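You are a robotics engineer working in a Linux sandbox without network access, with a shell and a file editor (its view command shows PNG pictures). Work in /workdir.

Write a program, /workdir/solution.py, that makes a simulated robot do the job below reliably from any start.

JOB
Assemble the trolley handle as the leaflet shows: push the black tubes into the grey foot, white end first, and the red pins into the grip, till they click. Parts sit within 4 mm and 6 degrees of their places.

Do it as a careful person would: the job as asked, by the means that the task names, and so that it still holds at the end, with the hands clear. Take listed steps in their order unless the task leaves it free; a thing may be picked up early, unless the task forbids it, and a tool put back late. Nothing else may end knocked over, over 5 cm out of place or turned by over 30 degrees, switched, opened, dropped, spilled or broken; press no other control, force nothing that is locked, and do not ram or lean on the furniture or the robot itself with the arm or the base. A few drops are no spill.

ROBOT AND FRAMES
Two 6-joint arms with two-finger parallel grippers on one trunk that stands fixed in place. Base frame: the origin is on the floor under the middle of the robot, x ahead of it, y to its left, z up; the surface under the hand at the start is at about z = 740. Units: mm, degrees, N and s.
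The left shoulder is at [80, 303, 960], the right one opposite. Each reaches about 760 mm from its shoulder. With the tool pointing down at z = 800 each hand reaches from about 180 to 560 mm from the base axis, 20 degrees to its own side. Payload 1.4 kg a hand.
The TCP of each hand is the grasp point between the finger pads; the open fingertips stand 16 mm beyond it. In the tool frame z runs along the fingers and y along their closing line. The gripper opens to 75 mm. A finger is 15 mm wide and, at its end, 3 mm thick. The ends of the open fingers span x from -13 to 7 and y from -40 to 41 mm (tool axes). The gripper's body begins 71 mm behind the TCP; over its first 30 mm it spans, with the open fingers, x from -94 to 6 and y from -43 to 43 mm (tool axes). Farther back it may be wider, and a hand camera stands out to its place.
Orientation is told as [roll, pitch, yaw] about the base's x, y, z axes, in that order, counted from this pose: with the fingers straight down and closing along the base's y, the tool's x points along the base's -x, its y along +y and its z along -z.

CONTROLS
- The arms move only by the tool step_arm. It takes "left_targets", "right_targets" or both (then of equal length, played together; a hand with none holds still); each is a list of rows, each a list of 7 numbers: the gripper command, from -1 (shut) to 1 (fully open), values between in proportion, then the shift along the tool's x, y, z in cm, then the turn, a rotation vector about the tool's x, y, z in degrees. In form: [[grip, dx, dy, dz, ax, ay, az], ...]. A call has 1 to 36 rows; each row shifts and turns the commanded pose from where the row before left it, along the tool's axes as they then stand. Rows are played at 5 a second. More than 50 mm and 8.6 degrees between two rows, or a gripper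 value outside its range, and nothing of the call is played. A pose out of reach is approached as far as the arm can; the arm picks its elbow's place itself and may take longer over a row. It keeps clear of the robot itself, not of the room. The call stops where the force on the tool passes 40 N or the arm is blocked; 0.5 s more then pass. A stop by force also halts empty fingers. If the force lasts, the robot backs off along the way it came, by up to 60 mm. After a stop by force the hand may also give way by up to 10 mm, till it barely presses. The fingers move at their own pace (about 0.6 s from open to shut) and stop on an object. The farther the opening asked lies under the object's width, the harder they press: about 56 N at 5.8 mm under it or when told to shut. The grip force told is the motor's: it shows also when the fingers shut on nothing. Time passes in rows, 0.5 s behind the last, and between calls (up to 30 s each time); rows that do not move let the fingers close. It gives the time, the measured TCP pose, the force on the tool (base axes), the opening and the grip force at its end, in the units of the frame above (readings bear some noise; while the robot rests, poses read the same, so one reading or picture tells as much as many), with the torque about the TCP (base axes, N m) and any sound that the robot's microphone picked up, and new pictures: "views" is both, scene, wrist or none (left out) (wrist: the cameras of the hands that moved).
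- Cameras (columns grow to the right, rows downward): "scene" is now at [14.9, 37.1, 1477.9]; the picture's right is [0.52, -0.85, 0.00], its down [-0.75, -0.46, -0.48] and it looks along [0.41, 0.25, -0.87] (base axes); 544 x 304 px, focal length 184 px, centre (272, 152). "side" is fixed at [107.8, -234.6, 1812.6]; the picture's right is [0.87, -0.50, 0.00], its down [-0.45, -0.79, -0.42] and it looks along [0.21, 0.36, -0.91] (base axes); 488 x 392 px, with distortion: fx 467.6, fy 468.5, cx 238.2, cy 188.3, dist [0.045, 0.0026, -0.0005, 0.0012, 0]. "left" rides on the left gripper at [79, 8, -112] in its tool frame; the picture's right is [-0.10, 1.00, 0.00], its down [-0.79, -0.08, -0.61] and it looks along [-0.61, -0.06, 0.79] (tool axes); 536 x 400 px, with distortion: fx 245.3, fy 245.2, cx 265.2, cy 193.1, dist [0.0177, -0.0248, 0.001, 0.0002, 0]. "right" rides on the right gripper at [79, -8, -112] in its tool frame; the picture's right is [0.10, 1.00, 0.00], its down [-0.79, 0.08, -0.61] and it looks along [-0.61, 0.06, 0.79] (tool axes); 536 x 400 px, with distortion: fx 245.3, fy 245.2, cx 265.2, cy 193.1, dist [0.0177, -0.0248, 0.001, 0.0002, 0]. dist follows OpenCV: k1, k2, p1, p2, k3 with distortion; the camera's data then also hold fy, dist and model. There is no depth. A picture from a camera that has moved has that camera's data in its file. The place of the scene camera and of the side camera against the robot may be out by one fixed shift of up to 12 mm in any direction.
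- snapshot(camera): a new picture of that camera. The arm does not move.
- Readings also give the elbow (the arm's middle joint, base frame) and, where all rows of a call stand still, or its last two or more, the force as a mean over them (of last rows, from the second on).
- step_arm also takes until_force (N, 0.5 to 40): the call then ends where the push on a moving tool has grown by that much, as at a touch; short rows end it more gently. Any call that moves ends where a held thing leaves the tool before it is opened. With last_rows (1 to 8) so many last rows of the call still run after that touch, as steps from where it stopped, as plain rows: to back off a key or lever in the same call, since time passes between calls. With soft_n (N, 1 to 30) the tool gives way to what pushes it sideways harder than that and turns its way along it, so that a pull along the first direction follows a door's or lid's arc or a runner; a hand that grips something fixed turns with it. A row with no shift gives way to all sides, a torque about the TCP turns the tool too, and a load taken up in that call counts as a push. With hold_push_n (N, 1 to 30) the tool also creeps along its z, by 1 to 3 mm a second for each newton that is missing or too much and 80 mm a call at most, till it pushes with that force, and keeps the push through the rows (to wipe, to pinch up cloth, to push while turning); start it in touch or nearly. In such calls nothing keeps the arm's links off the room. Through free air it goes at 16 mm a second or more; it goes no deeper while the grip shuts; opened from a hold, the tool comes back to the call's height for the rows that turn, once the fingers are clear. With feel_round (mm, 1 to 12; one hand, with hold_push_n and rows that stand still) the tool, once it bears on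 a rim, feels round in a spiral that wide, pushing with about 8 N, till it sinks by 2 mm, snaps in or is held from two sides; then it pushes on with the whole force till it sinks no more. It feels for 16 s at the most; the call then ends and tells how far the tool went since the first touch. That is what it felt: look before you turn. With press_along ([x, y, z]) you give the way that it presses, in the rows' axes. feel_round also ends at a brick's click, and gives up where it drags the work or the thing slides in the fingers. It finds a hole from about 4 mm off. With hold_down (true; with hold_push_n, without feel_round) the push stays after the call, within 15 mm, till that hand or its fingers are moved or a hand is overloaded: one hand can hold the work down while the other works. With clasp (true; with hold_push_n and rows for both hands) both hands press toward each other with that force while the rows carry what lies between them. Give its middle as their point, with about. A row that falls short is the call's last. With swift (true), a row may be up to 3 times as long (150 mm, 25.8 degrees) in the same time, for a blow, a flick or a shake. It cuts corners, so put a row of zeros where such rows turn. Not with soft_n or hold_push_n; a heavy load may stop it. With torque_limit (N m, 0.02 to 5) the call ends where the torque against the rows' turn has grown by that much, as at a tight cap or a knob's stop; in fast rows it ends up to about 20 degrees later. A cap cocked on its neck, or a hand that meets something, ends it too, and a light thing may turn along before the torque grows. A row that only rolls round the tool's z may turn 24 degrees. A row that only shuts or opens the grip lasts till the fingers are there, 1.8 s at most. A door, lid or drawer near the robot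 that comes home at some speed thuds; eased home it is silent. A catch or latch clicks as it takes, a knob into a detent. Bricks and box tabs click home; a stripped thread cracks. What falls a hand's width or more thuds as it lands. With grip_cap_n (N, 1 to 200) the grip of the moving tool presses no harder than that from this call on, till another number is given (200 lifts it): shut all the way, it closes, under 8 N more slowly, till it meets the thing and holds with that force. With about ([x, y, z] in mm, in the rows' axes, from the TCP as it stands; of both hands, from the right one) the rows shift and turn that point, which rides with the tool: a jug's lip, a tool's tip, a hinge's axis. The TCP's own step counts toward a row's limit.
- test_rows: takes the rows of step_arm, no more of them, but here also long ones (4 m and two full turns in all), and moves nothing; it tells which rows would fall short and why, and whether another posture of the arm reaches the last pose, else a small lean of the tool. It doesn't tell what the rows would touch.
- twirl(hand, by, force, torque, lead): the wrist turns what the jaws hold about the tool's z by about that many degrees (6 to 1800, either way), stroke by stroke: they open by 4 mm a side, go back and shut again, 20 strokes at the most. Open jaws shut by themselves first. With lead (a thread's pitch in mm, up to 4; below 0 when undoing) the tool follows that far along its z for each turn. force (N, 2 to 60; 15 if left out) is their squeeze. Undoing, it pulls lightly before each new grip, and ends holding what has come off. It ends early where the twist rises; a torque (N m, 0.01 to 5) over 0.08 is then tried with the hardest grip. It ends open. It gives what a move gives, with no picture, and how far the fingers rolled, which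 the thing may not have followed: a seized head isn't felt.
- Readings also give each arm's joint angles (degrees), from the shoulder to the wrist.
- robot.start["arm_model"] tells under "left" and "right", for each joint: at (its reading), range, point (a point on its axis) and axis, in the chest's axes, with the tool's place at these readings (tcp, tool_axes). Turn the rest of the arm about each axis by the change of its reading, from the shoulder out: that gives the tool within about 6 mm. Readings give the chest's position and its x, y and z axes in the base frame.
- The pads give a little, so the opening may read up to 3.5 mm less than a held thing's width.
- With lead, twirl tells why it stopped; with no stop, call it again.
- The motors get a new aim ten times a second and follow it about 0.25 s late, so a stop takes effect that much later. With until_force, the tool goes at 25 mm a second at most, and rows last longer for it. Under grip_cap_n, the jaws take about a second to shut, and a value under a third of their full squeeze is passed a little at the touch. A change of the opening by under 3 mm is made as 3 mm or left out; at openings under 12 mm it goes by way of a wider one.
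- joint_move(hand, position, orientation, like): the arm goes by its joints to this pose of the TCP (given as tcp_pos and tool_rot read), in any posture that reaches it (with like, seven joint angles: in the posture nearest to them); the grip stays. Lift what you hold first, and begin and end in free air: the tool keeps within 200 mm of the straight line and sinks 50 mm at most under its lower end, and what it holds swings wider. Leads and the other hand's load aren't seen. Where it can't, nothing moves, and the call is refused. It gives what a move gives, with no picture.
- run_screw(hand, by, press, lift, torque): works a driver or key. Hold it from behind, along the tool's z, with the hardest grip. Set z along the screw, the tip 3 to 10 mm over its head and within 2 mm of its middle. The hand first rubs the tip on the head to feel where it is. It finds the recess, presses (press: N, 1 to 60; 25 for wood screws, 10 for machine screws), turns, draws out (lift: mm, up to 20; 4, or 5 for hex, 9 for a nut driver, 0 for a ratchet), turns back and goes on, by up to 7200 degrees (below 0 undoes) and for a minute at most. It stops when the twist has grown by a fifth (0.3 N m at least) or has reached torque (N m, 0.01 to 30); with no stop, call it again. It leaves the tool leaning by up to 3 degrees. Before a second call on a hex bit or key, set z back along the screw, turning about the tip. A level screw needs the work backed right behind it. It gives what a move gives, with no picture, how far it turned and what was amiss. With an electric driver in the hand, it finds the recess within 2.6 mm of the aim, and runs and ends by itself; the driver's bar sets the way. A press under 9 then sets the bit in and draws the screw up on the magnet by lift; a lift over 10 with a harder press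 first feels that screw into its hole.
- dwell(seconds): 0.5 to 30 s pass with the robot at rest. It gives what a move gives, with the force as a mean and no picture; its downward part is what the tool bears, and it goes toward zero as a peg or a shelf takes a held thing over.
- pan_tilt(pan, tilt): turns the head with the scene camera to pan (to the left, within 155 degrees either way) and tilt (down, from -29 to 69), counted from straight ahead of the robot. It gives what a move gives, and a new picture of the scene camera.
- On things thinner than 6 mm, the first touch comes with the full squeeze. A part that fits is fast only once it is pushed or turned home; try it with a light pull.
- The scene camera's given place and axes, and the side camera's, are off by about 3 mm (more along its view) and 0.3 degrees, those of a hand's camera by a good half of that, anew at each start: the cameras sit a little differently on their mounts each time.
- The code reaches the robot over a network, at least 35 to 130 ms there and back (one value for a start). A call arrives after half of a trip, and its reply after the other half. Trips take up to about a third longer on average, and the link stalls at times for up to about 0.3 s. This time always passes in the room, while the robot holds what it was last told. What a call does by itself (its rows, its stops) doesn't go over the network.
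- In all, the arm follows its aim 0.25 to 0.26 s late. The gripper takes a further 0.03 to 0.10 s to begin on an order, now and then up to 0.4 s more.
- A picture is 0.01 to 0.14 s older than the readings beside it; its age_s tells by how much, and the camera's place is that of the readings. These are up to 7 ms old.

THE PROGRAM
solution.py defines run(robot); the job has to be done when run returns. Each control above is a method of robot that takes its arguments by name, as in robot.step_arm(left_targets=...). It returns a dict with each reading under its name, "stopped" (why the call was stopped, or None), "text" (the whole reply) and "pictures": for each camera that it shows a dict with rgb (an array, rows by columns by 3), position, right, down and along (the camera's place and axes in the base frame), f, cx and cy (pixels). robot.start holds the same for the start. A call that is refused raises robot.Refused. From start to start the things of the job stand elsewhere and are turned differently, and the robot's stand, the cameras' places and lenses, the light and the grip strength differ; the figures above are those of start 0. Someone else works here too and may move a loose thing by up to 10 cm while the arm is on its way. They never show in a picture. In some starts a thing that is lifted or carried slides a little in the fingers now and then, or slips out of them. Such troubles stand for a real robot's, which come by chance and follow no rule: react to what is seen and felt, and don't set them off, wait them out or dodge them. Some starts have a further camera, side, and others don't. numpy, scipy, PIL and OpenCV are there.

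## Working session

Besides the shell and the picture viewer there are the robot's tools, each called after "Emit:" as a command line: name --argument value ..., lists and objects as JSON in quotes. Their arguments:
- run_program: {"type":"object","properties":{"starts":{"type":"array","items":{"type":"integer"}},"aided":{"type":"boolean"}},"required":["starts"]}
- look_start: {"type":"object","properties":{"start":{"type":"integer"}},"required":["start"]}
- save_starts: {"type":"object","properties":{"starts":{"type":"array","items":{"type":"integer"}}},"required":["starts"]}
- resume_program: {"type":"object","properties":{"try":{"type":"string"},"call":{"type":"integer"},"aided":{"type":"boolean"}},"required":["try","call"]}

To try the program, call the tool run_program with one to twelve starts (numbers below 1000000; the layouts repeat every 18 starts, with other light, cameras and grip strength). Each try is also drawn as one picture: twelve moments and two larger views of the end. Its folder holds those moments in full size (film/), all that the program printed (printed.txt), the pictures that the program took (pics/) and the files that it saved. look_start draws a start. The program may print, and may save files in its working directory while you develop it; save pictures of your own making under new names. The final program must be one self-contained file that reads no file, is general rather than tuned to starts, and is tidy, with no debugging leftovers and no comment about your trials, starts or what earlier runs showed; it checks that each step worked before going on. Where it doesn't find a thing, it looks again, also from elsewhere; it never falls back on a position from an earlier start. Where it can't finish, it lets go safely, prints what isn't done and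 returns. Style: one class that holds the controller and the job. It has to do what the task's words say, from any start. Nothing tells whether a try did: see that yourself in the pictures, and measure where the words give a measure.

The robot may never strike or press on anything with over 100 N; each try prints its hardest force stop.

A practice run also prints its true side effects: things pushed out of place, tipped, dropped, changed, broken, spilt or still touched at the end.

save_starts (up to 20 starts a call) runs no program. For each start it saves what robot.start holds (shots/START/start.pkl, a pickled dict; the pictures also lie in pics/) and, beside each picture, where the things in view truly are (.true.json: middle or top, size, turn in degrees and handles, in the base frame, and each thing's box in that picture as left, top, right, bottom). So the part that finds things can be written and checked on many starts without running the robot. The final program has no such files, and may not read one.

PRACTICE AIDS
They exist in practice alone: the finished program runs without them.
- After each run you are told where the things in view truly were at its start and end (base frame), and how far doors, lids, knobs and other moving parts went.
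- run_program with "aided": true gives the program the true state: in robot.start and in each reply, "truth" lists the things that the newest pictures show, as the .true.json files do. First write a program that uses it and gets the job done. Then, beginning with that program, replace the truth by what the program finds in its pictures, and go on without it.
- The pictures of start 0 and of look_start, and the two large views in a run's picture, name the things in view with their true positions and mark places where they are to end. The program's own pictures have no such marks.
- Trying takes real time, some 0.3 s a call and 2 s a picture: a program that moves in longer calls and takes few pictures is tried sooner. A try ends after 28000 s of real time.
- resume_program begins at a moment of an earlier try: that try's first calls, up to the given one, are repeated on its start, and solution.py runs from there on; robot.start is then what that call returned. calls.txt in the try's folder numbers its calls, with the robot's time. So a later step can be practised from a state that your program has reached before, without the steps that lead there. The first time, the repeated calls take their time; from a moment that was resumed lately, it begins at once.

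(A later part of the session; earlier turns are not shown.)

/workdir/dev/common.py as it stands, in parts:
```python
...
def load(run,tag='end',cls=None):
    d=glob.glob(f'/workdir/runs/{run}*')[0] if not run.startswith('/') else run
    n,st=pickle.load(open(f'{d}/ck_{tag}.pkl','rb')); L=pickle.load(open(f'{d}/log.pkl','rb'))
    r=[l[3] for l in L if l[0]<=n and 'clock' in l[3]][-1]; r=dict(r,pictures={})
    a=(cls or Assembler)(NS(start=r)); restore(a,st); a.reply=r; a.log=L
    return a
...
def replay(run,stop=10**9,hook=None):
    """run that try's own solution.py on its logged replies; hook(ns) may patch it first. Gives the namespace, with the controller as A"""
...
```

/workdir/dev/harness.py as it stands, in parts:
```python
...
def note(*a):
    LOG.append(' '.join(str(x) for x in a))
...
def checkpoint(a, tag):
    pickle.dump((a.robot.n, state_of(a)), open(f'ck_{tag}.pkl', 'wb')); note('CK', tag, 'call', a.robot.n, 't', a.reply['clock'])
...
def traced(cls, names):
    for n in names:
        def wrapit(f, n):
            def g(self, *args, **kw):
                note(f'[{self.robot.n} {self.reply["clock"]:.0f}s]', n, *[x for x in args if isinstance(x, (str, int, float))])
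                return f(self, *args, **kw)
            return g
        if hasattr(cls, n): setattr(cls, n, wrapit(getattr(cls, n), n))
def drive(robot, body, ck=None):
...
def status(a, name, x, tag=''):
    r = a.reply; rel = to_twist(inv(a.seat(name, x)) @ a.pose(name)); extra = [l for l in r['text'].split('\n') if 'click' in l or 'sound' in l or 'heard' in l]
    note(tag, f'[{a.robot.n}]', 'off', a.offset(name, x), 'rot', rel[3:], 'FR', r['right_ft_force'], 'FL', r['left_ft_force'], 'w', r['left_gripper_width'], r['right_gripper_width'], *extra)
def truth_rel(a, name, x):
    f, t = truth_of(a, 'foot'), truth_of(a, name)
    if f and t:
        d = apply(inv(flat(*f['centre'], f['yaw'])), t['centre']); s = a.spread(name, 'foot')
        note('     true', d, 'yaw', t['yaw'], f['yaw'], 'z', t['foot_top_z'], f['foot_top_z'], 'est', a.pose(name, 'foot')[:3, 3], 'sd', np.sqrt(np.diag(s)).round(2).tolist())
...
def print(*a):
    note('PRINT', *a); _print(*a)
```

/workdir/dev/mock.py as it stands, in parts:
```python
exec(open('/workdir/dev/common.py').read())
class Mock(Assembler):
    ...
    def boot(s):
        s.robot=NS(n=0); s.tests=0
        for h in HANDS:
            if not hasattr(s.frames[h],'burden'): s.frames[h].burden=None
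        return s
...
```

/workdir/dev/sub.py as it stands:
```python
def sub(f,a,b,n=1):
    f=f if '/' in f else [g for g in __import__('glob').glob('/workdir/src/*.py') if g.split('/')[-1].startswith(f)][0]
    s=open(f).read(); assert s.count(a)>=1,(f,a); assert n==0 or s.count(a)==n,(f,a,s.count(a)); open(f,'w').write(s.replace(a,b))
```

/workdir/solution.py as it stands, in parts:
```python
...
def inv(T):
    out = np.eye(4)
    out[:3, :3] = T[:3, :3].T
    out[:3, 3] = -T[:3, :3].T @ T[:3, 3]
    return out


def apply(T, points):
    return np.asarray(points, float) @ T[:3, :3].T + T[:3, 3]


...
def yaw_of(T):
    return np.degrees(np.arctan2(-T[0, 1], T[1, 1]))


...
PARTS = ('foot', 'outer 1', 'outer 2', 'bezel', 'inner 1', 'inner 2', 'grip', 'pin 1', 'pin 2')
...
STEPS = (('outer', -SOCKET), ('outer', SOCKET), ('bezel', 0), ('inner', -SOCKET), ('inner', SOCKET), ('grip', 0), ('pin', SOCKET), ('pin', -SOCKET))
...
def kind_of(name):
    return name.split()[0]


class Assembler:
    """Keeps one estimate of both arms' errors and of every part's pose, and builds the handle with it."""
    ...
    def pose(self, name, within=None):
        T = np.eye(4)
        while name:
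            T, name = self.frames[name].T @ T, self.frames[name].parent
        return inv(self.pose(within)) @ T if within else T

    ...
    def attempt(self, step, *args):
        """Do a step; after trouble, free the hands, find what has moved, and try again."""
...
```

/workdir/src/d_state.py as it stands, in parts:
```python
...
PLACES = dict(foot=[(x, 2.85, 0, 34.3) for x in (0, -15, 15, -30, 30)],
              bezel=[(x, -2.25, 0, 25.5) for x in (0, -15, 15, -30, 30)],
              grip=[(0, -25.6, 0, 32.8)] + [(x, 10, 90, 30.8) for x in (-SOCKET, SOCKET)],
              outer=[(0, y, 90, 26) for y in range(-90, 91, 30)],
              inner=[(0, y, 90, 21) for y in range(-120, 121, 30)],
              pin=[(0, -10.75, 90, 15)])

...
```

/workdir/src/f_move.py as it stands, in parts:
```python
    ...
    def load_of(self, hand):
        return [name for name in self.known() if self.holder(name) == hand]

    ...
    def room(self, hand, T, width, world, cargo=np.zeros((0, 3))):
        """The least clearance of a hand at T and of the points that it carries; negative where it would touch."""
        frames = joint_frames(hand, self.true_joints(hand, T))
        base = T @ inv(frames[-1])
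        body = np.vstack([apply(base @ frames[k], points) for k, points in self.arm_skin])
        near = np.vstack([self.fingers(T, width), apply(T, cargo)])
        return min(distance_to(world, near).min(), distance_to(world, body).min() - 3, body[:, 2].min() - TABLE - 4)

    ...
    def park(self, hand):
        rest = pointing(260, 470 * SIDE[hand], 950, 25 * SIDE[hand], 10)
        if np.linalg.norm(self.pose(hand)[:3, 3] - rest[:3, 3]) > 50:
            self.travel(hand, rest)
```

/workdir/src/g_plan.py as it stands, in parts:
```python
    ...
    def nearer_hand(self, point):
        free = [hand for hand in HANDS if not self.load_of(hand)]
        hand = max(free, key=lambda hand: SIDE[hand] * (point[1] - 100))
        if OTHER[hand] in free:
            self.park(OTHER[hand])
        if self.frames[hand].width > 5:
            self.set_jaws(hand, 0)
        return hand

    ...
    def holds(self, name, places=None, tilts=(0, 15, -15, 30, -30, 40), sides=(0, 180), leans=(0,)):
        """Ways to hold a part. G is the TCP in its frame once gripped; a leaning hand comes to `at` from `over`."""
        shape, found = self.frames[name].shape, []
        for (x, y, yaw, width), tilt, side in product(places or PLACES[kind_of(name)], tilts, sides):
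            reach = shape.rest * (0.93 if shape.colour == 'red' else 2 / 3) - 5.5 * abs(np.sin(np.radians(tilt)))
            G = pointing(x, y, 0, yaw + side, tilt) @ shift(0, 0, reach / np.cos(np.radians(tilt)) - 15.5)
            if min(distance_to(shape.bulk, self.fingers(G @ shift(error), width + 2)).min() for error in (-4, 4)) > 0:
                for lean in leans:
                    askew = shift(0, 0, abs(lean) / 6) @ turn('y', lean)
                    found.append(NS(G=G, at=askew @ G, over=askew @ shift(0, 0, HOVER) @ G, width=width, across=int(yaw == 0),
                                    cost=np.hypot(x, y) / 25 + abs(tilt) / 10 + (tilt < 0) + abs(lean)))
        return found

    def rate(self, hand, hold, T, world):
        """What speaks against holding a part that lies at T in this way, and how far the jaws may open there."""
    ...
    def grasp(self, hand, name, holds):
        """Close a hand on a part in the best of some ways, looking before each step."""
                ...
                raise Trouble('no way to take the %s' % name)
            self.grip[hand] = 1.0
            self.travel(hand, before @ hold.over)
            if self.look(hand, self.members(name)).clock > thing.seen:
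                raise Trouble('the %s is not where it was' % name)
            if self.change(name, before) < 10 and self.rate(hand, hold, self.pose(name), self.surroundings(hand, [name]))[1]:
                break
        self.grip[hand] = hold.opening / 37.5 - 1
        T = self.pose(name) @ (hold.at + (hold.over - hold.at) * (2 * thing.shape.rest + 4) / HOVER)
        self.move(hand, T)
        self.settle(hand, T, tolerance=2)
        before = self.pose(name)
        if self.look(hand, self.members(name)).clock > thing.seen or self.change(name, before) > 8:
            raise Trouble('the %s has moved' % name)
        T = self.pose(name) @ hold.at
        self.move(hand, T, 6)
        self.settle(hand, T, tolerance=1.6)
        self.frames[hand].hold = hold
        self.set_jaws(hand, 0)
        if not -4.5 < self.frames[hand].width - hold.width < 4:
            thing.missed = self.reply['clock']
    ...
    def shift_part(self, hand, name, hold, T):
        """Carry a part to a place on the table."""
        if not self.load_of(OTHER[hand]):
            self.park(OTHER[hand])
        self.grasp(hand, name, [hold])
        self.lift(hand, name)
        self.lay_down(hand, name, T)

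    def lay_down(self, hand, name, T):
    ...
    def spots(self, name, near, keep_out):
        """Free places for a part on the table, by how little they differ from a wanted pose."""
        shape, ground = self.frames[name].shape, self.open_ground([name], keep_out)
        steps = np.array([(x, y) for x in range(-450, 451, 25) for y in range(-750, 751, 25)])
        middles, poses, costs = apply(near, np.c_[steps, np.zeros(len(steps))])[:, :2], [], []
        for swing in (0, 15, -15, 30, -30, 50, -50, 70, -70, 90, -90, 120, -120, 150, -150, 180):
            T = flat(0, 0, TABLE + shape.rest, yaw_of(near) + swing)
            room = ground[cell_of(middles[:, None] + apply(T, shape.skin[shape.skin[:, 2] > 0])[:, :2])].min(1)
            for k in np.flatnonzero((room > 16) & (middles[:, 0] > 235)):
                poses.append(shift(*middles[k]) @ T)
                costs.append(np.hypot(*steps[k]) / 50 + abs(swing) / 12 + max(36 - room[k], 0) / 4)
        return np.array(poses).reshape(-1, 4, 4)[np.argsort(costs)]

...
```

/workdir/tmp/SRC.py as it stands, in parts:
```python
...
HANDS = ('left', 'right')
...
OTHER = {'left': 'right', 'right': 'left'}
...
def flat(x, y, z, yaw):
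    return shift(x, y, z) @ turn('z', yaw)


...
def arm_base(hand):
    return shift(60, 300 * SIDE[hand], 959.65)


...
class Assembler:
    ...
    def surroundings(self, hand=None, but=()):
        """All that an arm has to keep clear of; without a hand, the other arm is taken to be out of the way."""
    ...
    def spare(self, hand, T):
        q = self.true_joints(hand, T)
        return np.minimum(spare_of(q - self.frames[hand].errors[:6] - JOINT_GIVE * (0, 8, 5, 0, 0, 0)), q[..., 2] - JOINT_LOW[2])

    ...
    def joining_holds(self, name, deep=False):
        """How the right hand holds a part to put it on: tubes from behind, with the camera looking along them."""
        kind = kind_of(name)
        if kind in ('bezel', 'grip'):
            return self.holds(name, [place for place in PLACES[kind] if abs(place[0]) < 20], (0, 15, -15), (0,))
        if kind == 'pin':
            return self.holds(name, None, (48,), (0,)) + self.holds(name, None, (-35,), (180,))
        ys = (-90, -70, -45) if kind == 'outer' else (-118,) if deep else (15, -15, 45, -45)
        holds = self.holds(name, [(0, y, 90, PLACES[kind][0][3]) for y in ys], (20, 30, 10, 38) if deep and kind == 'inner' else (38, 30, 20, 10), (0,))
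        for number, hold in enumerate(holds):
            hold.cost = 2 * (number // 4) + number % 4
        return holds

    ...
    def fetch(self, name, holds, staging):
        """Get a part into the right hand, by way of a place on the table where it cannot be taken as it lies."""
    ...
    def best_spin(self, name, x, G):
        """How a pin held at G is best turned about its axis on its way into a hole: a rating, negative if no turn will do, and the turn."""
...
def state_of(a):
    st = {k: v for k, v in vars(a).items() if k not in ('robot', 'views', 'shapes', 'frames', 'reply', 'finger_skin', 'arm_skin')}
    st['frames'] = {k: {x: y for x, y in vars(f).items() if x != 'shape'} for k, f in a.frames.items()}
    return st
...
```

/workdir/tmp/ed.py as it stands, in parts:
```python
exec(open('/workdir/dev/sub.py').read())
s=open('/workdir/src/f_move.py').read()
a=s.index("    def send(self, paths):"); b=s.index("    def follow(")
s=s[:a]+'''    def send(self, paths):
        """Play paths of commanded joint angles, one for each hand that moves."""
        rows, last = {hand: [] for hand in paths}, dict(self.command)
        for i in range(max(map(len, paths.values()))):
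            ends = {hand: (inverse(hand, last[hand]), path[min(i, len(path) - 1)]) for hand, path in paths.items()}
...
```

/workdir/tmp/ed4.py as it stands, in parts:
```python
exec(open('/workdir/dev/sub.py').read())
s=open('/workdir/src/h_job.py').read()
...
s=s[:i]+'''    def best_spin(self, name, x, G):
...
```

Emit:
run_program --starts '[3,4,5,6]' --aided true

```text
start 3: the program crashed; ended at 0 s after 0 calls; force stops 0; side effects: none; picture: runs/029_start3/film.png
truly, at the start (base frame, mm): handle foot middle [507.0, 272.0, 753.0], turned 3.0 degrees; guide bezel middle [515.0, 407.0, 753.0], turned -31.0 degrees; inner tube middle [300.0, -167.0, 747.0], turned 6.0 degrees; inner tube middle [480.0, -142.0, 747.0], turned -14.0 degrees; hand grip middle [687.0, -431.0, 753.0], turned 56.0 degrees; outer tube middle [280.0, 231.0, 749.0], turned -6.0 degrees; outer tube middle [344.0, 164.0, 749.0], turned -2.0 degrees; lock pin middle [481.0, -322.0, 748.0], turned -113.0 degrees; lock pin middle [613.0, -303.0, 748.0], turned 116.0 degrees; pin block middle [328.0, -365.0, 750.0], turned -90.0 degrees
truly, at the end (base frame, mm): handle foot middle [507.0, 272.0, 753.0], turned 3.0 degrees; guide bezel middle [515.0, 407.0, 753.0], turned -31.0 degrees; inner tube middle [300.0, -167.0, 747.0], turned 6.0 degrees; inner tube middle [480.0, -142.0, 747.0], turned -14.0 degrees; hand grip middle [687.0, -431.0, 753.0], turned 56.0 degrees; outer tube middle [280.0, 231.0, 749.0], turned -6.0 degrees; outer tube middle [344.0, 164.0, 749.0], turned -2.0 degrees; lock pin middle [481.0, -322.0, 748.0], turned -113.0 degrees; lock pin middle [613.0, -303.0, 748.0], turned 116.0 degrees; pin block middle [328.0, -365.0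, 750.0], turned -90.0 degrees
Traceback (most recent call last):
KeyError: 'run'

start 4: the program crashed; ended at 0 s after 0 calls; force stops 0; side effects: none; picture: runs/029_start4/film.png
truly, at the start (base frame, mm): handle foot middle [569.0, 263.0, 753.0], turned 0.0 degrees; guide bezel middle [467.0, 373.0, 753.0], turned 35.0 degrees; inner tube middle [311.0, -28.0, 747.0], turned 2.0 degrees; inner tube middle [474.0, -84.0, 747.0], turned -3.0 degrees; hand grip middle [586.0, -345.0, 753.0], turned -2.0 degrees; outer tube middle [323.0, 251.0, 749.0], turned 6.0 degrees; outer tube middle [405.0, 179.0, 749.0], turned -8.0 degrees; lock pin middle [451.0, -367.0, 748.0], turned -13.0 degrees; lock pin middle [599.0, -72.0, 748.0], turned -10.0 degrees; pin block middle [378.0, -315.0, 750.0], turned -90.0 degrees
truly, at the end (base frame, mm): handle foot middle [569.0, 263.0, 753.0], turned 0.0 degrees; guide bezel middle [467.0, 373.0, 753.0], turned 35.0 degrees; inner tube middle [311.0, -28.0, 747.0], turned 2.0 degrees; inner tube middle [474.0, -84.0, 747.0], turned -3.0 degrees; hand grip middle [586.0, -345.0, 753.0], turned -2.0 degrees; outer tube middle [323.0, 251.0, 749.0], turned 6.0 degrees; outer tube middle [405.0, 179.0, 749.0], turned -8.0 degrees; lock pin middle [451.0, -367.0, 748.0], turned -13.0 degrees; lock pin middle [599.0, -72.0, 748.0], turned -10.0 degrees; pin block middle [378.0, -315.0, 750.0], turned -90.0 degrees
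Traceback (most recent call last):
KeyError: 'run'

start 5: the program crashed; ended at 0 s after 0 calls; force stops 0; side effects: none; picture: runs/029_start5/film.png
truly, at the start (base frame, mm): handle foot middle [463.0, 338.0, 753.0], turned 18.0 degrees; guide bezel middle [390.0, 504.0, 753.0], turned 17.0 degrees; inner tube middle [242.0, -12.0, 747.0], turned 9.0 degrees; inner tube middle [359.0, -69.0, 747.0], turned 10.0 degrees; hand grip middle [443.0, -338.0, 753.0], turned 66.0 degrees; outer tube middle [242.0, 363.0, 749.0], turned 5.0 degrees; outer tube middle [324.0, 217.0, 749.0], turned -2.0 degrees; lock pin middle [476.0, -121.0, 748.0], turned 160.0 degrees; lock pin middle [377.0, 107.0, 748.0], turned -169.0 degrees; pin block middle [278.0, -265.0, 750.0], turned -90.0 degrees
truly, at the end (base frame, mm): handle foot middle [463.0, 338.0, 753.0], turned 18.0 degrees; guide bezel middle [390.0, 504.0, 753.0], turned 17.0 degrees; inner tube middle [242.0, -12.0, 747.0], turned 9.0 degrees; inner tube middle [359.0, -69.0, 747.0], turned 10.0 degrees; hand grip middle [443.0, -338.0, 753.0], turned 66.0 degrees; outer tube middle [242.0, 363.0, 749.0], turned 5.0 degrees; outer tube middle [324.0, 217.0, 749.0], turned -2.0 degrees; lock pin middle [476.0, -121.0, 748.0], turned 160.0 degrees; lock pin middle [377.0, 107.0, 748.0], turned -169.0 degrees; pin block middle [278.0, -265.0, 750.0], turned -90.0 degrees
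Traceback (most recent call last):
KeyError: 'run'

start 6: the program crashed; ended at 0 s after 0 calls; force stops 0; side effects: none; picture: runs/029_start6/film.png
truly, at the start (base frame, mm): handle foot middle [555.0, 182.0, 753.0], turned -3.0 degrees; guide bezel middle [596.0, 364.0, 753.0], turned -12.0 degrees; inner tube middle [344.0, -136.0, 747.0], turned 2.0 degrees; inner tube middle [403.0, -100.0, 747.0], turned -5.0 degrees; hand grip middle [533.0, -121.0, 753.0], turned 138.0 degrees; outer tube middle [331.0, 193.0, 749.0], turned -1.0 degrees; outer tube middle [387.0, 228.0, 749.0], turned 6.0 degrees; lock pin middle [481.0, -277.0, 748.0], turned -103.0 degrees; lock pin middle [341.0, -335.0, 748.0], turned 11.0 degrees; pin block middle [378.0, -415.0, 750.0], turned -90.0 degrees
truly, at the end (base frame, mm): handle foot middle [555.0, 182.0, 753.0], turned -3.0 degrees; guide bezel middle [596.0, 364.0, 753.0], turned -12.0 degrees; inner tube middle [344.0, -136.0, 747.0], turned 2.0 degrees; inner tube middle [403.0, -100.0, 747.0], turned -5.0 degrees; hand grip middle [533.0, -121.0, 753.0], turned 138.0 degrees; outer tube middle [331.0, 193.0, 749.0], turned -1.0 degrees; outer tube middle [387.0, 228.0, 749.0], turned 6.0 degrees; lock pin middle [481.0, -277.0, 748.0], turned -103.0 degrees; lock pin middle [341.0, -335.0, 748.0], turned 11.0 degrees; pin block middle [378.0, -415.0, 750.0], turned -90.0 degrees
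Traceback (most recent call last):
KeyError: 'run'
```

```bash
cd /workdir && rm -rf runs/029_* && cat > tmp/main.py <<'E'
traced(Assembler, ['survey', 'search', 'grasp', 'release', 'shift_part', 'overview', 'fetch', 'recover', 'join', 'engage', 'slide', 'push_home', 'snap_home', 'set_command', 'inspect'])
class Dbg:
    def shove(a, name, x, gap, force, *r):
        d = _shove(a, name, x, gap, force, *r); status(a, name, x, f'shove {gap:.0f} {force}'); return d
    def press(a, T, line, stroke, force, *r):
        _press(a, T, line, stroke, force, *r)
        if r: note(f'press [{a.robot.n}]', force, 'skew', r[0] * 100, 'stroke %.1f' % stroke, 'tips', apply(inv(line) @ a.pose('right'), (0, 0, 16)), 'SNAP' * a.snapped)
    def watch(a, name):
        _watch(a, name); truth_rel(a, name, 0)
    def review(a, name):
        g = _review(a, name); note('review', name, round(g, 1)); truth_rel(a, name, 0); return g
_shove, _watch, _press, _review = Assembler.shove, Assembler.watch, Assembler.press, Assembler.review
Assembler.shove, Assembler.watch, Assembler.press, Assembler.review = Dbg.shove, Dbg.watch, Dbg.press, Dbg.review
def body(a):
    if a.site is None:
        a.attempt(a.survey); checkpoint(a, 'survey')
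        a.attempt(a.place_foot); note('site', a.site[:3, 3], yaw_of(a.site)); checkpoint(a, 'foot')
    for k, (kind, x) in enumerate(STEPS):
        if not any(a.frames[n].home and a.frames[n].line == x and kind_of(n) == kind for n in PARTS):
            a.attempt(a.fit_next, kind, x); checkpoint(a, f'{k}{kind}')
    a.attempt(a.inspect); checkpoint(a, 'inspect'); a.attempt(a.clear_hands); print('DONE')
def run(robot): drive(robot, body)
E
cp tmp/main.py dev/main_bak.py; cat > mk.sh <<'E'
#!/bin/sh
cd /workdir && cat src/*.py dev/harness.py ${1:-tmp/main.py} > solution.py && python3 -c "
ns={}; exec(compile(open('solution.py').read(),'solution.py','exec'),ns); ns['run']; print('ok')"
E
./mk.sh
```

```text
ok
```

Emit:
run_program --starts '[3,4,5,6]' --aided true

```text
start 3: the program ran to its end; ended at 1642 s after 1065 calls; force stops 0; side effects: none; picture: runs/030_start3/film.png
truly, at the start (base frame, mm): handle foot middle [507.0, 272.0, 753.0], turned 3.0 degrees; guide bezel middle [515.0, 407.0, 753.0], turned -31.0 degrees; inner tube middle [300.0, -167.0, 747.0], turned 6.0 degrees; inner tube middle [480.0, -142.0, 747.0], turned -14.0 degrees; hand grip middle [687.0, -431.0, 753.0], turned 56.0 degrees; outer tube middle [280.0, 231.0, 749.0], turned -6.0 degrees; outer tube middle [344.0, 164.0, 749.0], turned -2.0 degrees; lock pin middle [481.0, -322.0, 748.0], turned -113.0 degrees; lock pin middle [613.0, -303.0, 748.0], turned 116.0 degrees; pin block middle [328.0, -365.0, 750.0], turned -90.0 degrees
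truly, at the end (base frame, mm): handle foot middle [495.0, 244.0, 753.0], turned -10.0 degrees; guide bezel middle [457.0, 29.0, 753.0], turned -10.0 degrees; inner tube middle [535.0, 97.0, 753.0], turned -10.0 degrees; inner tube middle [407.0, 119.0, 753.0], turned -10.0 degrees; hand grip middle [445.0, -37.0, 753.0], turned -100.0 degrees; outer tube middle [541.0, 127.0, 753.0], turned -10.0 degrees; outer tube middle [412.0, 150.0, 753.0], turned -10.0 degrees; lock pin middle [481.0, -322.0, 748.0], turned -113.0 degrees; lock pin middle [574.0, -57.0, 748.0], turned -169.0 degrees; leaflet middle [786.0, 107.0, 873.0], turned -83.0 degrees; pin block middle [328.0, -365.0, 750.0], turned -90.0 degrees
Trouble: the foot is not where it was
Trouble: the pin 1 does not find its way in
Trouble: the pin 1 does not find its way in
Trouble: the pin 1 does not find its way in
Trouble: cannot get the pin 1 into the right hand
Trouble: cannot get the pin 1 into the right hand
Trouble: cannot get the pin 1 into the right hand
EXC Trouble('cannot get the pin 1 into the right hand') drive:1902 > body:1938 > attempt:1799 > fit_next:1818 > join:1770 > enter_pin:1750 > fetch:1547

start 4: the program ran to its end; ended at 945 s after 590 calls; force stops 0; side effects: none; picture: runs/030_start4/film.png
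truly, at the start (base frame, mm): handle foot middle [569.0, 263.0, 753.0], turned 0.0 degrees; guide bezel middle [467.0, 373.0, 753.0], turned 35.0 degrees; inner tube middle [311.0, -28.0, 747.0], turned 2.0 degrees; inner tube middle [474.0, -84.0, 747.0], turned -3.0 degrees; hand grip middle [586.0, -345.0, 753.0], turned -2.0 degrees; outer tube middle [323.0, 251.0, 749.0], turned 6.0 degrees; outer tube middle [405.0, 179.0, 749.0], turned -8.0 degrees; lock pin middle [451.0, -367.0, 748.0], turned -13.0 degrees; lock pin middle [599.0, -72.0, 748.0], turned -10.0 degrees; pin block middle [378.0, -315.0, 750.0], turned -90.0 degrees
truly, at the end (base frame, mm): handle foot middle [443.0, 274.0, 753.0], turned 0.0 degrees; guide bezel middle [443.0, 56.0, 753.0], turned 0.0 degrees; inner tube middle [378.0, 137.0, 753.0], turned 0.0 degrees; inner tube middle [508.0, 137.0, 753.0], turned 0.0 degrees; hand grip middle [444.0, -9.0, 753.0], turned -90.0 degrees; outer tube middle [378.0, 167.0, 753.0], turned 0.0 degrees; outer tube middle [508.0, 167.0, 753.0], turned 0.0 degrees; lock pin middle [451.0, -367.0, 748.0], turned -13.0 degrees; lock pin middle [599.0, -72.0, 748.0], turned -10.0 degrees; pin block middle [378.0, -315.0, 750.0], turned -90.0 degrees; leaflet middle [786.0, 188.0, 873.0], turned -87.0 degrees
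Trouble: cannot get the pin 2 into the right hand
Trouble: cannot get the pin 2 into the right hand
Trouble: cannot get the pin 2 into the right hand
Trouble: cannot get the pin 2 into the right hand
Trouble: cannot get the pin 2 into the right hand
Trouble: cannot get the pin 2 into the right hand
EXC Trouble('cannot get the pin 2 into the right hand') drive:1902 > body:1938 > attempt:1799 > fit_next:1818 > join:1770 > enter_pin:1750 > fetch:1547

start 5: the program ran to its end; ended at 1173 s after 785 calls; force stops 0; side effects: th pin1 is still touched; picture: runs/030_start5/film.png
truly, at the start (base frame, mm): handle foot middle [463.0, 338.0, 753.0], turned 18.0 degrees; guide bezel middle [390.0, 504.0, 753.0], turned 17.0 degrees; inner tube middle [242.0, -12.0, 747.0], turned 9.0 degrees; inner tube middle [359.0, -69.0, 747.0], turned 10.0 degrees; hand grip middle [443.0, -338.0, 753.0], turned 66.0 degrees; outer tube middle [242.0, 363.0, 749.0], turned 5.0 degrees; outer tube middle [324.0, 217.0, 749.0], turned -2.0 degrees; lock pin middle [476.0, -121.0, 748.0], turned 160.0 degrees; lock pin middle [377.0, 107.0, 748.0], turned -169.0 degrees; pin block middle [278.0, -265.0, 750.0], turned -90.0 degrees
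truly, at the end (base frame, mm): handle foot middle [386.0, 314.0, 753.0], turned -2.0 degrees; guide bezel middle [376.0, 95.0, 753.0], turned -3.0 degrees; inner tube middle [315.0, 179.0, 753.0], turned -3.0 degrees; inner tube middle [445.0, 174.0, 753.0], turned -2.0 degrees; hand grip middle [373.0, 31.0, 753.0], turned -92.0 degrees; outer tube middle [316.0, 210.0, 753.0], turned -2.0 degrees; outer tube middle [446.0, 204.0, 753.0], turned -2.0 degrees; lock pin middle [603.0, -178.0, 748.0], turned -52.0 degrees; lock pin middle [437.0, 55.0, 787.0], turned -37.0 degrees; leaflet middle [726.0, 74.0, 873.0], turned -100.0 degrees; pin block middle [278.0, -265.0, 750.0], turned -90.0 degrees
Trouble: the pin 1 does not find its way in
Trouble: no free way for the right hand
Trouble: no free way for the right hand
Trouble: no free way for the right hand
Trouble: no free way for the right hand
Trouble: no free way for the right hand
EXC Trouble('no free way for the right hand') drive:1902 > body:1938 > attempt:1798 > recover:1808 > let_go:1422 > lay_down:1401 > travel:1176

start 6: the program ran to its end; ended at 1232 s after 770 calls; force stops 0; side effects: th pin0 is still touched; picture: runs/030_start6/film.png
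truly, at the start (base frame, mm): handle foot middle [555.0, 182.0, 753.0], turned -3.0 degrees; guide bezel middle [596.0, 364.0, 753.0], turned -12.0 degrees; inner tube middle [344.0, -136.0, 747.0], turned 2.0 degrees; inner tube middle [403.0, -100.0, 747.0], turned -5.0 degrees; hand grip middle [533.0, -121.0, 753.0], turned 138.0 degrees; outer tube middle [331.0, 193.0, 749.0], turned -1.0 degrees; outer tube middle [387.0, 228.0, 749.0], turned 6.0 degrees; lock pin middle [481.0, -277.0, 748.0], turned -103.0 degrees; lock pin middle [341.0, -335.0, 748.0], turned 11.0 degrees; pin block middle [378.0, -415.0, 750.0], turned -90.0 degrees
truly, at the end (base frame, mm): handle foot middle [484.0, 207.0, 753.0], turned -2.0 degrees; guide bezel middle [477.0, -12.0, 753.0], turned -2.0 degrees; inner tube middle [415.0, 70.0, 753.0], turned -2.0 degrees; inner tube middle [545.0, 66.0, 753.0], turned -2.0 degrees; hand grip middle [474.0, -78.0, 753.0], turned -92.0 degrees; outer tube middle [416.0, 102.0, 753.0], turned -2.0 degrees; outer tube middle [546.0, 97.0, 753.0], turned -2.0 degrees; lock pin middle [538.0, -54.0, 786.0], turned -73.0 degrees; lock pin middle [341.0, -335.0, 748.0], turned 11.0 degrees; leaflet middle [808.0, 56.0, 873.0], turned -83.0 degrees; pin block middle [378.0, -415.0, 750.0], turned -90.0 degrees
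Trouble: the pin 2 does not find its way in
Trouble: no free way for the right hand
Trouble: no free way for the right hand
Trouble: no free way for the right hand
Trouble: no free way for the right hand
Trouble: no free way for the right hand
EXC Trouble('no free way for the right hand') drive:1902 > body:1938 > attempt:1798 > recover:1808 > let_go:1422 > lay_down:1401 > travel:1176
```

```bash
cd /workdir; for s in 5 6; do grep -A75 "CK 5grip" runs/030_start$s/notes.txt | cut -c1-210 | sed 's/yaw .* z \[/z [/; s/ \[740.0, 766.0\]//; s/ FL.* w / w /' | head -44; echo; done
```

```text
CK 5grip call 609 t 921.1
[609 921s] join pin 1 65.0
[609 921s] fetch pin 1
[611 924s] grasp right pin 1
[631 959s] engage pin 1 65.0
     true [  66.4 -254.9   42. ] z [779.0, 811.0] est [  65.3 -256.4   42.6] sd [0.41, 0.52, 0.83, 2.95, 0.49, 1.44]
     true [  66.5 -255.9   32. ] z [769.0, 801.0] est [  65.8 -257.    32.6] sd [0.39, 0.53, 0.78, 2.8, 0.5, 1.34]
shove 18 0 [638] off [-2.  21.7 -0.1] rot [-0.2  0.1  0.4] FR [-1.9, -1.2, 1.8] w 0.0 13.5
shove 14 0.3 [639] off [-1.8 21.4 -2.5] rot [-0.9 -0.   0.5] FR [-1.3, -0.7, 2.1] w 0.0 13.5
     true [  67.4 -253.8   29. ] z [766.0, 797.0] est [  66.5 -255.2   28.8] sd [0.39, 0.54, 0.77, 2.8, 0.53, 1.28]
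shove 28 0 [641] off [ 0.3 30.8 -1.7] rot [-0.8 -0.1 -0. ] FR [2.3, 0.4, -1.7] w 0.0 13.5
     true [  65.4 -254.9   37. ] z [774.0, 806.0] est [  64.6 -256.6   37.7] sd [0.38, 0.48, 0.75, 2.67, 0.55, 1.2]
     true [  67.4 -254.8   34. ] z [771.0, 802.0] est [  66.1 -256.1   34.7] sd [0.37, 0.48, 0.71, 2.55, 0.56, 1.15]
     true [  67.4 -254.8   33. ] z [770.0, 802.0] est [  66.2 -256.2   33.8] sd [0.36, 0.47, 0.7, 2.48, 0.57, 1.1]
     true [  66.4 -254.9   32. ] z [769.0, 801.0] est [  65.5 -256.7   32.6] sd [0.36, 0.45, 0.68, 2.4, 0.57, 1.07]
shove 18 0 [659] off [ 0.1 21.1  0.4] rot [-0.3  0.1 -0.1] FR [-0.8, -1.0, 1.3] w 0.0 13.5
shove 14 0.3 [660] off [ 0.4 15.1  0. ] rot [-0.3  0.1 -0. ] FR [-0.5, -1.1, 1.9] w 0.0 13.5
shove 8 0.8 [661] off [-0.  14.5 -0.6] rot [-0.5  0.   0.1] FR [-1.8, -0.3, 2.5] w 0.0 13.5
     true [  63. -258.   21.] z [758.0, 790.0] est [  65.4 -257.2   21.5] sd [0.38, 0.47, 0.7, 2.5, 0.61, 1.07]
shove 28 0 [663] off [-0.1 28.2  0.6] rot [ 0.   0.1 -0.1] FR [0.4, -0.3, -1.3] w 0.0 13.5
     true [  64.1 -258.9   34. ] z [772.0, 803.0] est [  66.2 -257.9   35.1] sd [0.38, 0.45, 0.69, 2.44, 0.62, 1.03]
     true [  63.1 -259.    32. ] z [770.0, 801.0] est [  65.7 -258.2   32.8] sd [0.37, 0.43, 0.67, 2.36, 0.63, 1.0]
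shove 18 0 [667] off [-0.4 19.   1.5] rot [-0.1 -0.3  0.1] FR [-1.5, -1.0, 1.0] w 0.0 13.5
shove 14 0.3 [668] off [ 0.1 15.5 -0.1] rot [-0.3  0.1  0.1] FR [-1.1, -0.8, 0.4] w 0.0 13.5
shove 8 0.8 [669] off [-0.6 14.1  0.4] rot [-0.6  0.3 -0.1] FR [-4.1, -2.7, 3.0] w 0.0 13.5
     true [  63. -258.   21.] z [758.0, 790.0] est [  65.3 -257.3   21.5] sd [0.39, 0.48, 0.7, 2.47, 0.66, 1.01]
shove 28 0 [671] off [-1.5 29.5 -0.4] rot [-0.5  0.1  0.2] FR [0.7, 0.7, -1.1] w 0.0 13.5
     true [  64.  -256.9   36. ] z [773.0, 804.0] est [  66.5 -256.5   36.7] sd [0.37, 0.45, 0.68, 2.38, 0.68, 0.97]
     true [  62. -257.   33.] z [771.0, 802.0] est [  64.1 -256.3   34.1] sd [0.37, 0.44, 0.66, 2.29, 0.69, 0.95]
     true [  62. -257.   34.] z [772.0, 803.0] est [  64.3 -256.6   35.4] sd [0.35, 0.43, 0.63, 2.2, 0.69, 0.92]
     true [  60.  -258.1   31. ] z [768.0, 800.0] est [  62.3 -257.7   32.1] sd [0.34, 0.43, 0.62, 2.16, 0.7, 0.9]
shove 18 0 [692] off [ 0.6 19.7  0.4] rot [-0.2 -0.   0.3] FR [-2.7, -0.7, 1.4] w 0.0 13.5
shove 14 0.3 [693] off [ 1.  15.6 -0.5] rot [-0.2 -0.1 -0.2] FR [-3.4, -1.6, 1.8] w 0.0 13.5
shove 8 0.8 [694] off [ 0.6 14.6 -0.5] rot [-0.4  0.2  0.1] FR [-2.9, -1.8, 1.7] w 0.0 13.5
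     true [  66.5 -256.9   21. ] z [758.0, 790.0] est [  65.2 -256.9   21.8] sd [0.38, 0.48, 0.66, 2.32, 0.73, 0.92]
shove 28 0 [696] off [ 0.1 27.3 -0.2] rot [-0.1  0.1 -0.2] FR [0.7, 0.4, -0.8] w 0.0 13.5
     true [  66.5 -256.9   33. ] z [771.0, 802.0] est [  65.8 -257.2   34.2] sd [0.37, 0.46, 0.65, 2.29, 0.74, 0.9]
     true [  67.5 -255.8   33. ] z [770.0, 801.0] est [  66.5 -256.3   33.1] sd [0.36, 0.44, 0.64, 2.24, 0.75, 0.89]
shove 18 0 [700] off [-1.1 16.6 -0.2] rot [-0.1  0.1  0. ] FR [0.4, -0.6, 0.1] w 0.0 13.5
shove 14 0.3 [701] off [-2.  15.4 -0.5] rot [-0.2 -0.1 -0.1] FR [-2.8, -2.2, 2.8] w 0.0 13.5
shove 8 0.8 [702] off [-2.  14.5 -0.9] rot [-0.3  0.2 -0. ] FR [-1.7, -1.6, 2.5] w 0.0 13.5
     true [  63. -258.   21.] z [758.0, 790.0] est [  65.6 -256.3   21.8] sd [0.38, 0.49, 0.68, 2.38, 0.77, 0.9]
shove 28 0 [704] off [-4.  31.6 -0.3] rot [-0.   0.1  0.8] FR [1.7, 0.6, -1.3] w 0.0 13.5
     true [  69.4 -254.7   37. ] z [775.0, 806.0] est [  68.4 -254.6   38.4] sd [0.38, 0.46, 0.66, 2.3, 0.79, 0.88]

CK 5grip call 565 t 935.1
[565 935s] join pin 2 65.0
[565 935s] fetch pin 2
[565 935s] shift_part right pin 2
[567 940s] grasp right pin 2
[582 962s] release right
[586 968s] grasp right pin 2
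[605 1001s] engage pin 2 65.0
     true [  63. -257.   43.] z [780.0, 812.0] est [  62.8 -258.    43.3] sd [0.52, 0.61, 0.53, 1.95, 0.49, 1.82]
     true [  62. -258.   29.] z [766.0, 797.0] est [  62.4 -259.1   29.3] sd [0.51, 0.61, 0.51, 1.82, 0.5, 1.78]
     true [  64. -258.   30.] z [767.0, 799.0] est [  63.8 -259.3   30.5] sd [0.5, 0.58, 0.49, 1.73, 0.51, 1.75]
     true [  65. -258.   33.] z [770.0, 802.0] est [  65.2 -259.1   33.6] sd [0.5, 0.55, 0.48, 1.66, 0.52, 1.72]
shove 18 0 [630] off [-0.6 19.6 -0.2] rot [0.  0.  0.1] FR [-3.6, -0.4, 0.3] w 0.0 13.5
shove 14 0.3 [631] off [-1.7 15.4  0.1] rot [-0.6  0.1  0.4] FR [4.5, 0.6, 1.4] w 0.0 13.5
shove 8 0.8 [632] off [-1.  14.5 -3.1] rot [-0.9 -0.1  0.5] FR [-0.6, -1.1, 1.7] w 0.0 13.5
     true [  65. -256.   21.] z [758.0, 790.0] est [  64.7 -257.7   21.9] sd [0.52, 0.6, 0.53, 1.85, 0.56, 1.72]
shove 28 0 [634] off [ 0.6 27.6 -0.6] rot [-0.2 -0.2  0.2] FR [0.7, -0.4, -0.8] w 0.0 13.5
     true [  64. -257.   33.] z [770.0, 802.0] est [  65.4 -258.2   34.1] sd [0.51, 0.56, 0.5, 1.78, 0.58, 1.7]
     true [  64. -257.   34.] z [772.0, 803.0] est [  65.5 -257.7   35.3] sd [0.5, 0.52, 0.48, 1.67, 0.58, 1.67]
     true [  63. -257.   32.] z [769.0, 800.0] est [  64.  -258.2   32.7] sd [0.49, 0.49, 0.47, 1.59, 0.59, 1.64]
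shove 18 0 [645] off [-0.2 15.9  0. ] rot [0.  0.2 0.2] FR [1.3, -0.3, 1.4] w 0.0 13.5
shove 14 0.3 [646] off [-0.9 14.7 -1.6] rot [-0.9  0.   0.3] FR [0.7, -1.5, 1.3] w 0.0 13.5
shove 8 0.8 [647] off [-1.5 14.6 -1.9] rot [-1.4  0.   0.2] FR [4.7, -1.6, 3.3] w 0.0 13.5
     true [  65. -257.   21.] z [758.0, 789.0] est [  64.9 -257.3   21.9] sd [0.51, 0.54, 0.5, 1.76, 0.63, 1.65]
shove 28 0 [649] off [ 2.  18.8  1.4] rot [ 0.3  0.1 -0.5] FR [2.6, 0.0, -1.3] w 0.0 13.5
     true [  63. -260.   24.] z [761.0, 793.0] est [  64.9 -259.1   25.3] sd [0.52, 0.56, 0.52, 1.81, 0.64, 1.65]
     true [  63. -259.   30.] z [767.0, 799.0] est [  64.7 -258.6   31.1] sd [0.5, 0.54, 0.49, 1.7, 0.65, 1.63]
     true [  61. -260.   30.] z [767.0, 799.0] est [  63.3 -259.4   30.6] sd [0.49, 0.5, 0.47, 1.61, 0.66, 1.61]
     true [  62. -260.   32.] z [769.0, 801.0] est [  63.7 -259.5   32.7] sd [0.49, 0.48, 0.46, 1.54, 0.66, 1.58]
shove 18 0 [671] off [-0.4 18.6  1.3] rot [-0.2  0.  -0.1] FR [-3.0, 0.3, 0.7] w 0.0 13.5
shove 14 0.3 [672] off [ 0.2 15.5 -0.2] rot [-0.1 -0.  -0. ] FR [1.2, -0.8, 0.7] w 0.0 13.5
shove 8 0.8 [673] off [-0.9 14.9 -2.4] rot [-0.8 -0.1  0.2] FR [-1.8, -0.2, 1.7] w 0.0 13.5
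     true [  64. -259.   21.] z [759.0, 790.0] est [  65.3 -257.8   22.3] sd [0.51, 0.52, 0.5, 1.72, 0.69, 1.59]
shove 28 0 [675] off [-3.8 32.8 -0.2] rot [-0.1 -0.2  1.2] FR [3.3, -0.2, -1.3] w 0.0 13.5
     true [  66. -259.   38.] z [775.0, 807.0] est [  67.7 -258.    39.1] sd [0.5, 0.47, 0.48, 1.62, 0.71, 1.55]
     true [  60. -259.   31.] z [768.0, 800.0] est [  62.2 -258.2   32.5] sd [0.49, 0.49, 0.46, 1.56, 0.71, 1.54]
shove 18 0 [683] off [-0.  19.  -0.1] rot [-0.1  0.1  0.5] FR [-1.5, -0.5, 0.3] w 0.0 13.5
shove 14 0.3 [684] off [-0.1 14.9 -1.2] rot [-0.5 -0.1  0.4] FR [2.1, -0.6, 1.1] w 0.0 13.5
shove 8 0.8 [685] off [ 0.3 13.9 -1.9] rot [-1.   0.   0.4] FR [-1.9, -1.2, 2.9] w 0.0 13.5
     true [  63. -258.   21.] z [758.0, 790.0] est [  64.5 -256.8   21.9] sd [0.5, 0.53, 0.5, 1.73, 0.74, 1.55]
shove 28 0 [687] off [-1.3 31.5  0.5] rot [0.2 0.1 0.8] FR [-0.4, 0.4, -0.1] w 0.0 13.5
     true [  68.5 -256.8   37. ] z [774.0, 805.0] est [  67.9 -257.5   38. ] sd [0.49, 0.47, 0.47, 1.6, 0.75, 1.51]
     true [  65.5 -256.9   30. ] z [768.0, 799.0] est [  65.8 -257.2   31.4] sd [0.48, 0.47, 0.45, 1.51, 0.76, 1.49]
shove 18 0 [695] off [-1.3 19.7 -0. ] rot [-0.2  0.   0.1] FR [0.2, -0.2, 0.8] w 0.0 13.5
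```

```bash
cd /workdir && cat > dev/mkck.py <<'E'
exec(open('/workdir/dev/common.py').read())
# usage: mkck.py run call: replays and saves the controller's state right before the next call as tmp/ck_RUN_CALL.pkl
run,n=sys.argv[1],int(sys.argv[2])
ns=replay(run,n,lambda ns:ns.update(print=lambda *a:None)); pickle.dump((n,state_of(ns['A'])),open(f'/workdir/tmp/ck_{run}_{n}.pkl','wb')); print(ns['R'].n)
E
(python3 dev/mkck.py 030_start5 662 &
cat > tmp/x6.py <<'E'
exec(open('/workdir/dev/mock.py').read())
for run,tag,name in (('030_start4','end','pin 2'),('030_start3','end','pin 1')):
    a=load(run,tag,Mock).boot(); T=a.pose(name); print(run,T[:3,3],'tip dir',T[:3,1].round(2),[s.mean(0).round() for s in a.fixtures])
    holds=a.joining_holds(name); w=a.surroundings(None,[name])
    for h in holds: print(' spin',a.best_spin(name,65,h.G),'rate',a.rate('right',h,T,w),'spare',a.spare('right',T@np.array([h.at,h.over])))
    hs=a.holds(name); print(len(hs),[(round(h.cost,1),a.rate('right',h,T,w)[0],a.spare('right',T@np.array([h.at,h.over])).round()) for h in hs])
E
python3 tmp/x6.py; wait)
```

```text
030_start4 [607.5 -69.9 747.9] tip dir [-1.   0.2  0.1] [array([890., 621., 775.]), array([783., 204., 875.])]
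 spin (np.float64(6.262163899853141), 190) rate (inf, 0) spare [-52.1 -52.3]
 spin (np.float64(9.87310791015625), 190) rate (inf, 0) spare [-24.6 -29.2]
12 [(np.float64(0.4), inf, array([-35., -35.])), (np.float64(0.4), inf, array([-9., -9.])), (np.float64(1.9), inf, array([-39., -39.])), (np.float64(1.9), inf, array([-9., -9.])), (np.float64(2.9), inf, array([-33., -33.])), (np.float64(2.9), inf, array([-10., -15.])), (np.float64(3.4), inf, array([-44., -45.])), (np.float64(3.4), inf, array([10., -9.])), (np.float64(4.4), inf, array([-32., -32.])), (np.float64(4.4), inf, array([-21., -26.])), (np.float64(4.4), inf, array([-49., -49.])), (np.float64(4.4), 0.0, array([37., 32.]))]
030_start3 [577.8 -57.2 747.5] tip dir [-0.1  1.   0. ] [array([855., 566., 775.]), array([765., 147., 875.])]
 spin (np.float64(7.285457183740908), 200) rate (inf, 0) spare [ 9.  -1.8]
 spin (np.float64(9.8734130859375), 190) rate (inf, 0) spare [ 2.5 -2.3]
12 [(np.float64(0.4), inf, array([-9., -9.])), (np.float64(0.4), inf, array([-9., -9.])), (np.float64(1.9), inf, array([-9., -9.])), (np.float64(1.9), inf, array([-9., -9.])), (np.float64(2.9), inf, array([-9., -9.])), (np.float64(2.9), inf, array([-9., -9.])), (np.float64(3.4), inf, array([-9., -9.])), (np.float64(3.4), inf, array([ -9., -15.])), (np.float64(4.4), inf, array([ -9., -13.])), (np.float64(4.4), inf, array([ 2., -9.])), (np.float64(4.4), inf, array([ 2., -9.])), (np.float64(4.4), inf, array([-14., -20.]))]
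662
```

```bash
cd /workdir && cat > tmp/ed5.py <<'E'
exec(open('/workdir/dev/sub.py').read())
sub('d_',"pin=[(0, -10.75, 90, 15)])","pin=[(0, -10.75, 90, 15), (0, 0, 0, 31)])")
sub('h_',"return self.holds(name, None, (48,), (0,)) + self.holds(name, None, (-35,), (180,))","return self.holds(name, PLACES[kind][:1], (48,), (0,)) + self.holds(name, PLACES[kind][:1], (-35,), (180,))")
sub('g_',"cost=np.hypot(x, y) / 25 + abs(tilt) / 10 + (tilt < 0) + abs(lean)))","cost=np.hypot(x, y) / 25 + abs(tilt) / 10 + (tilt < 0) + abs(lean) + 6 * (shape.colour == 'red' and yaw == 0)))")
sub('g_',"""        middles, poses, costs = apply(near, np.c_[steps, np.zeros(len(steps))])[:, :2], [], []
""","""        middles, poses, costs = apply(near, np.c_[steps, np.zeros(len(steps))])[:, :2], [], []
        far = np.min([np.linalg.norm(middles - arm_base(hand)[:2, 3], axis=1) for hand in HANDS], 0)
""")
sub('g_',"max(36 - room[k], 0) / 4)","max(36 - room[k], 0) / 4 + max(far[k] - 470, 0) / 10)")
sub('g_',"""            T = self.pose(name)
            spots = self.spots(name, flat(T[0, 3], T[1, 3], 0, yaw_of(T)), ())
            for spot in spots[self.spare(hand, spots @ arm.hold.G) > 5][:1]:
                return self.lay_down(hand, name, spot)
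""","""            self.make_way(hand)
            T, world = self.pose(name), self.surroundings(hand, [name])
            spots = self.spots(name, flat(T[0, 3], T[1, 3], 0, yaw_of(T)), ())
            for spot in spots[self.spare(hand, spots @ arm.hold.G) > 5][:200]:
                if self.room(hand, spot @ arm.hold.G, arm.width + 14, world) > 4:
                    return self.lay_down(hand, name, spot)
""")
sub('g_',"""        if not self.load_of(OTHER[hand]):
            self.park(OTHER[hand])
        self.grasp(hand, name, [hold])""","""        self.make_way(hand)
        self.grasp(hand, name, [hold])""")
sub('g_',"""        if OTHER[hand] in free:
            self.park(OTHER[hand])
""","""        self.make_way(hand)
""")
open('/workdir/src/f_move.py','a').write('''
    def make_way(self, hand):
        if not self.load_of(OTHER[hand]):
            self.park(OTHER[hand])
''')
E
python3 tmp/ed5.py; cat > tmp/x6.py <<'E'
exec(open('/workdir/dev/mock.py').read())
for run,tag,name in (('030_start4','end','pin 2'),('030_start3','end','pin 1')):
    a=load(run,tag,Mock).boot(); T=a.pose(name); holds=a.joining_holds(name)
    sp=a.shift_part
    def f(hand,n,hold,T): print('  shift',hand,'cost',hold.cost,'w',hold.width,T[:2,3],T[:2,1].round(2)); sp(hand,n,hold,T)
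    a.shift_part=f
    spots=a.spots(name,flat(T[0,3],T[1,3],0,-70),()); print(len(spots),spots[:3,:2,3])
    t=time.time()
    try: a.fetch(name,holds,flat(T[0,3],T[1,3],0,-70)); print('ok',time.time()-t)
    except Trouble as e: print(e)
E
python3 tmp/x6.py
```

```text
13249 [[ 490.  -112.7]
 [ 498.6 -136.2]
 [ 481.4  -89.2]]
  shift right cost 4.43 w 15 [ 490.  -112.7] [-0.3  0.9]
ok 0.3682246208190918
13437 [[ 500.9 -138.4]
 [ 509.4 -161.9]
 [ 477.4 -146.9]]
  shift right cost 9.0 w 31 [ 500.9 -138.4] [0.9 0.3]
ok 0.3990044593811035
```

```bash
cd /workdir && grep -A12 "CK 5grip" runs/030_start4/notes.txt | cut -c1-200; cat > tmp/x7.py <<'E'
exec(open('/workdir/dev/mock.py').read())
PLACES['pin']=PLACES['pin'][:1]
a=load('030_start4','end',Mock).boot(); name='pin 2'; T=a.pose(name)
src=open('/workdir/runs/030_start4/solution.py').read(); ns={}; exec(src,ns)
spots=ns['Assembler'].spots(a,name,flat(T[0,3],T[1,3],0,-70),()); print(len(spots))
h=a.holds(name)[-1]; w=a.surroundings(None,[name]); sp=a.spare('right',spots@h.G); k=np.flatnonzero(sp>5); print(k[:10],sp[:1500].max())
E
python3 tmp/x7.py
```

```text
CK 5grip call 590 t 945.1
[590 945s] join pin 2 65.0
[590 945s] fetch pin 2
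PRINT Trouble: cannot get the pin 2 into the right hand
[590 945s] recover
[590 945s] search
[590 945s] join pin 2 65.0
[590 945s] fetch pin 2
PRINT Trouble: cannot get the pin 2 into the right hand
[590 945s] recover
[590 945s] search
[590 945s] join pin 2 65.0
[590 945s] fetch pin 2
13249
[2452 2460 2593 2603 2689 2746 2748 2749 2776 2777] -9.083932846989438
```

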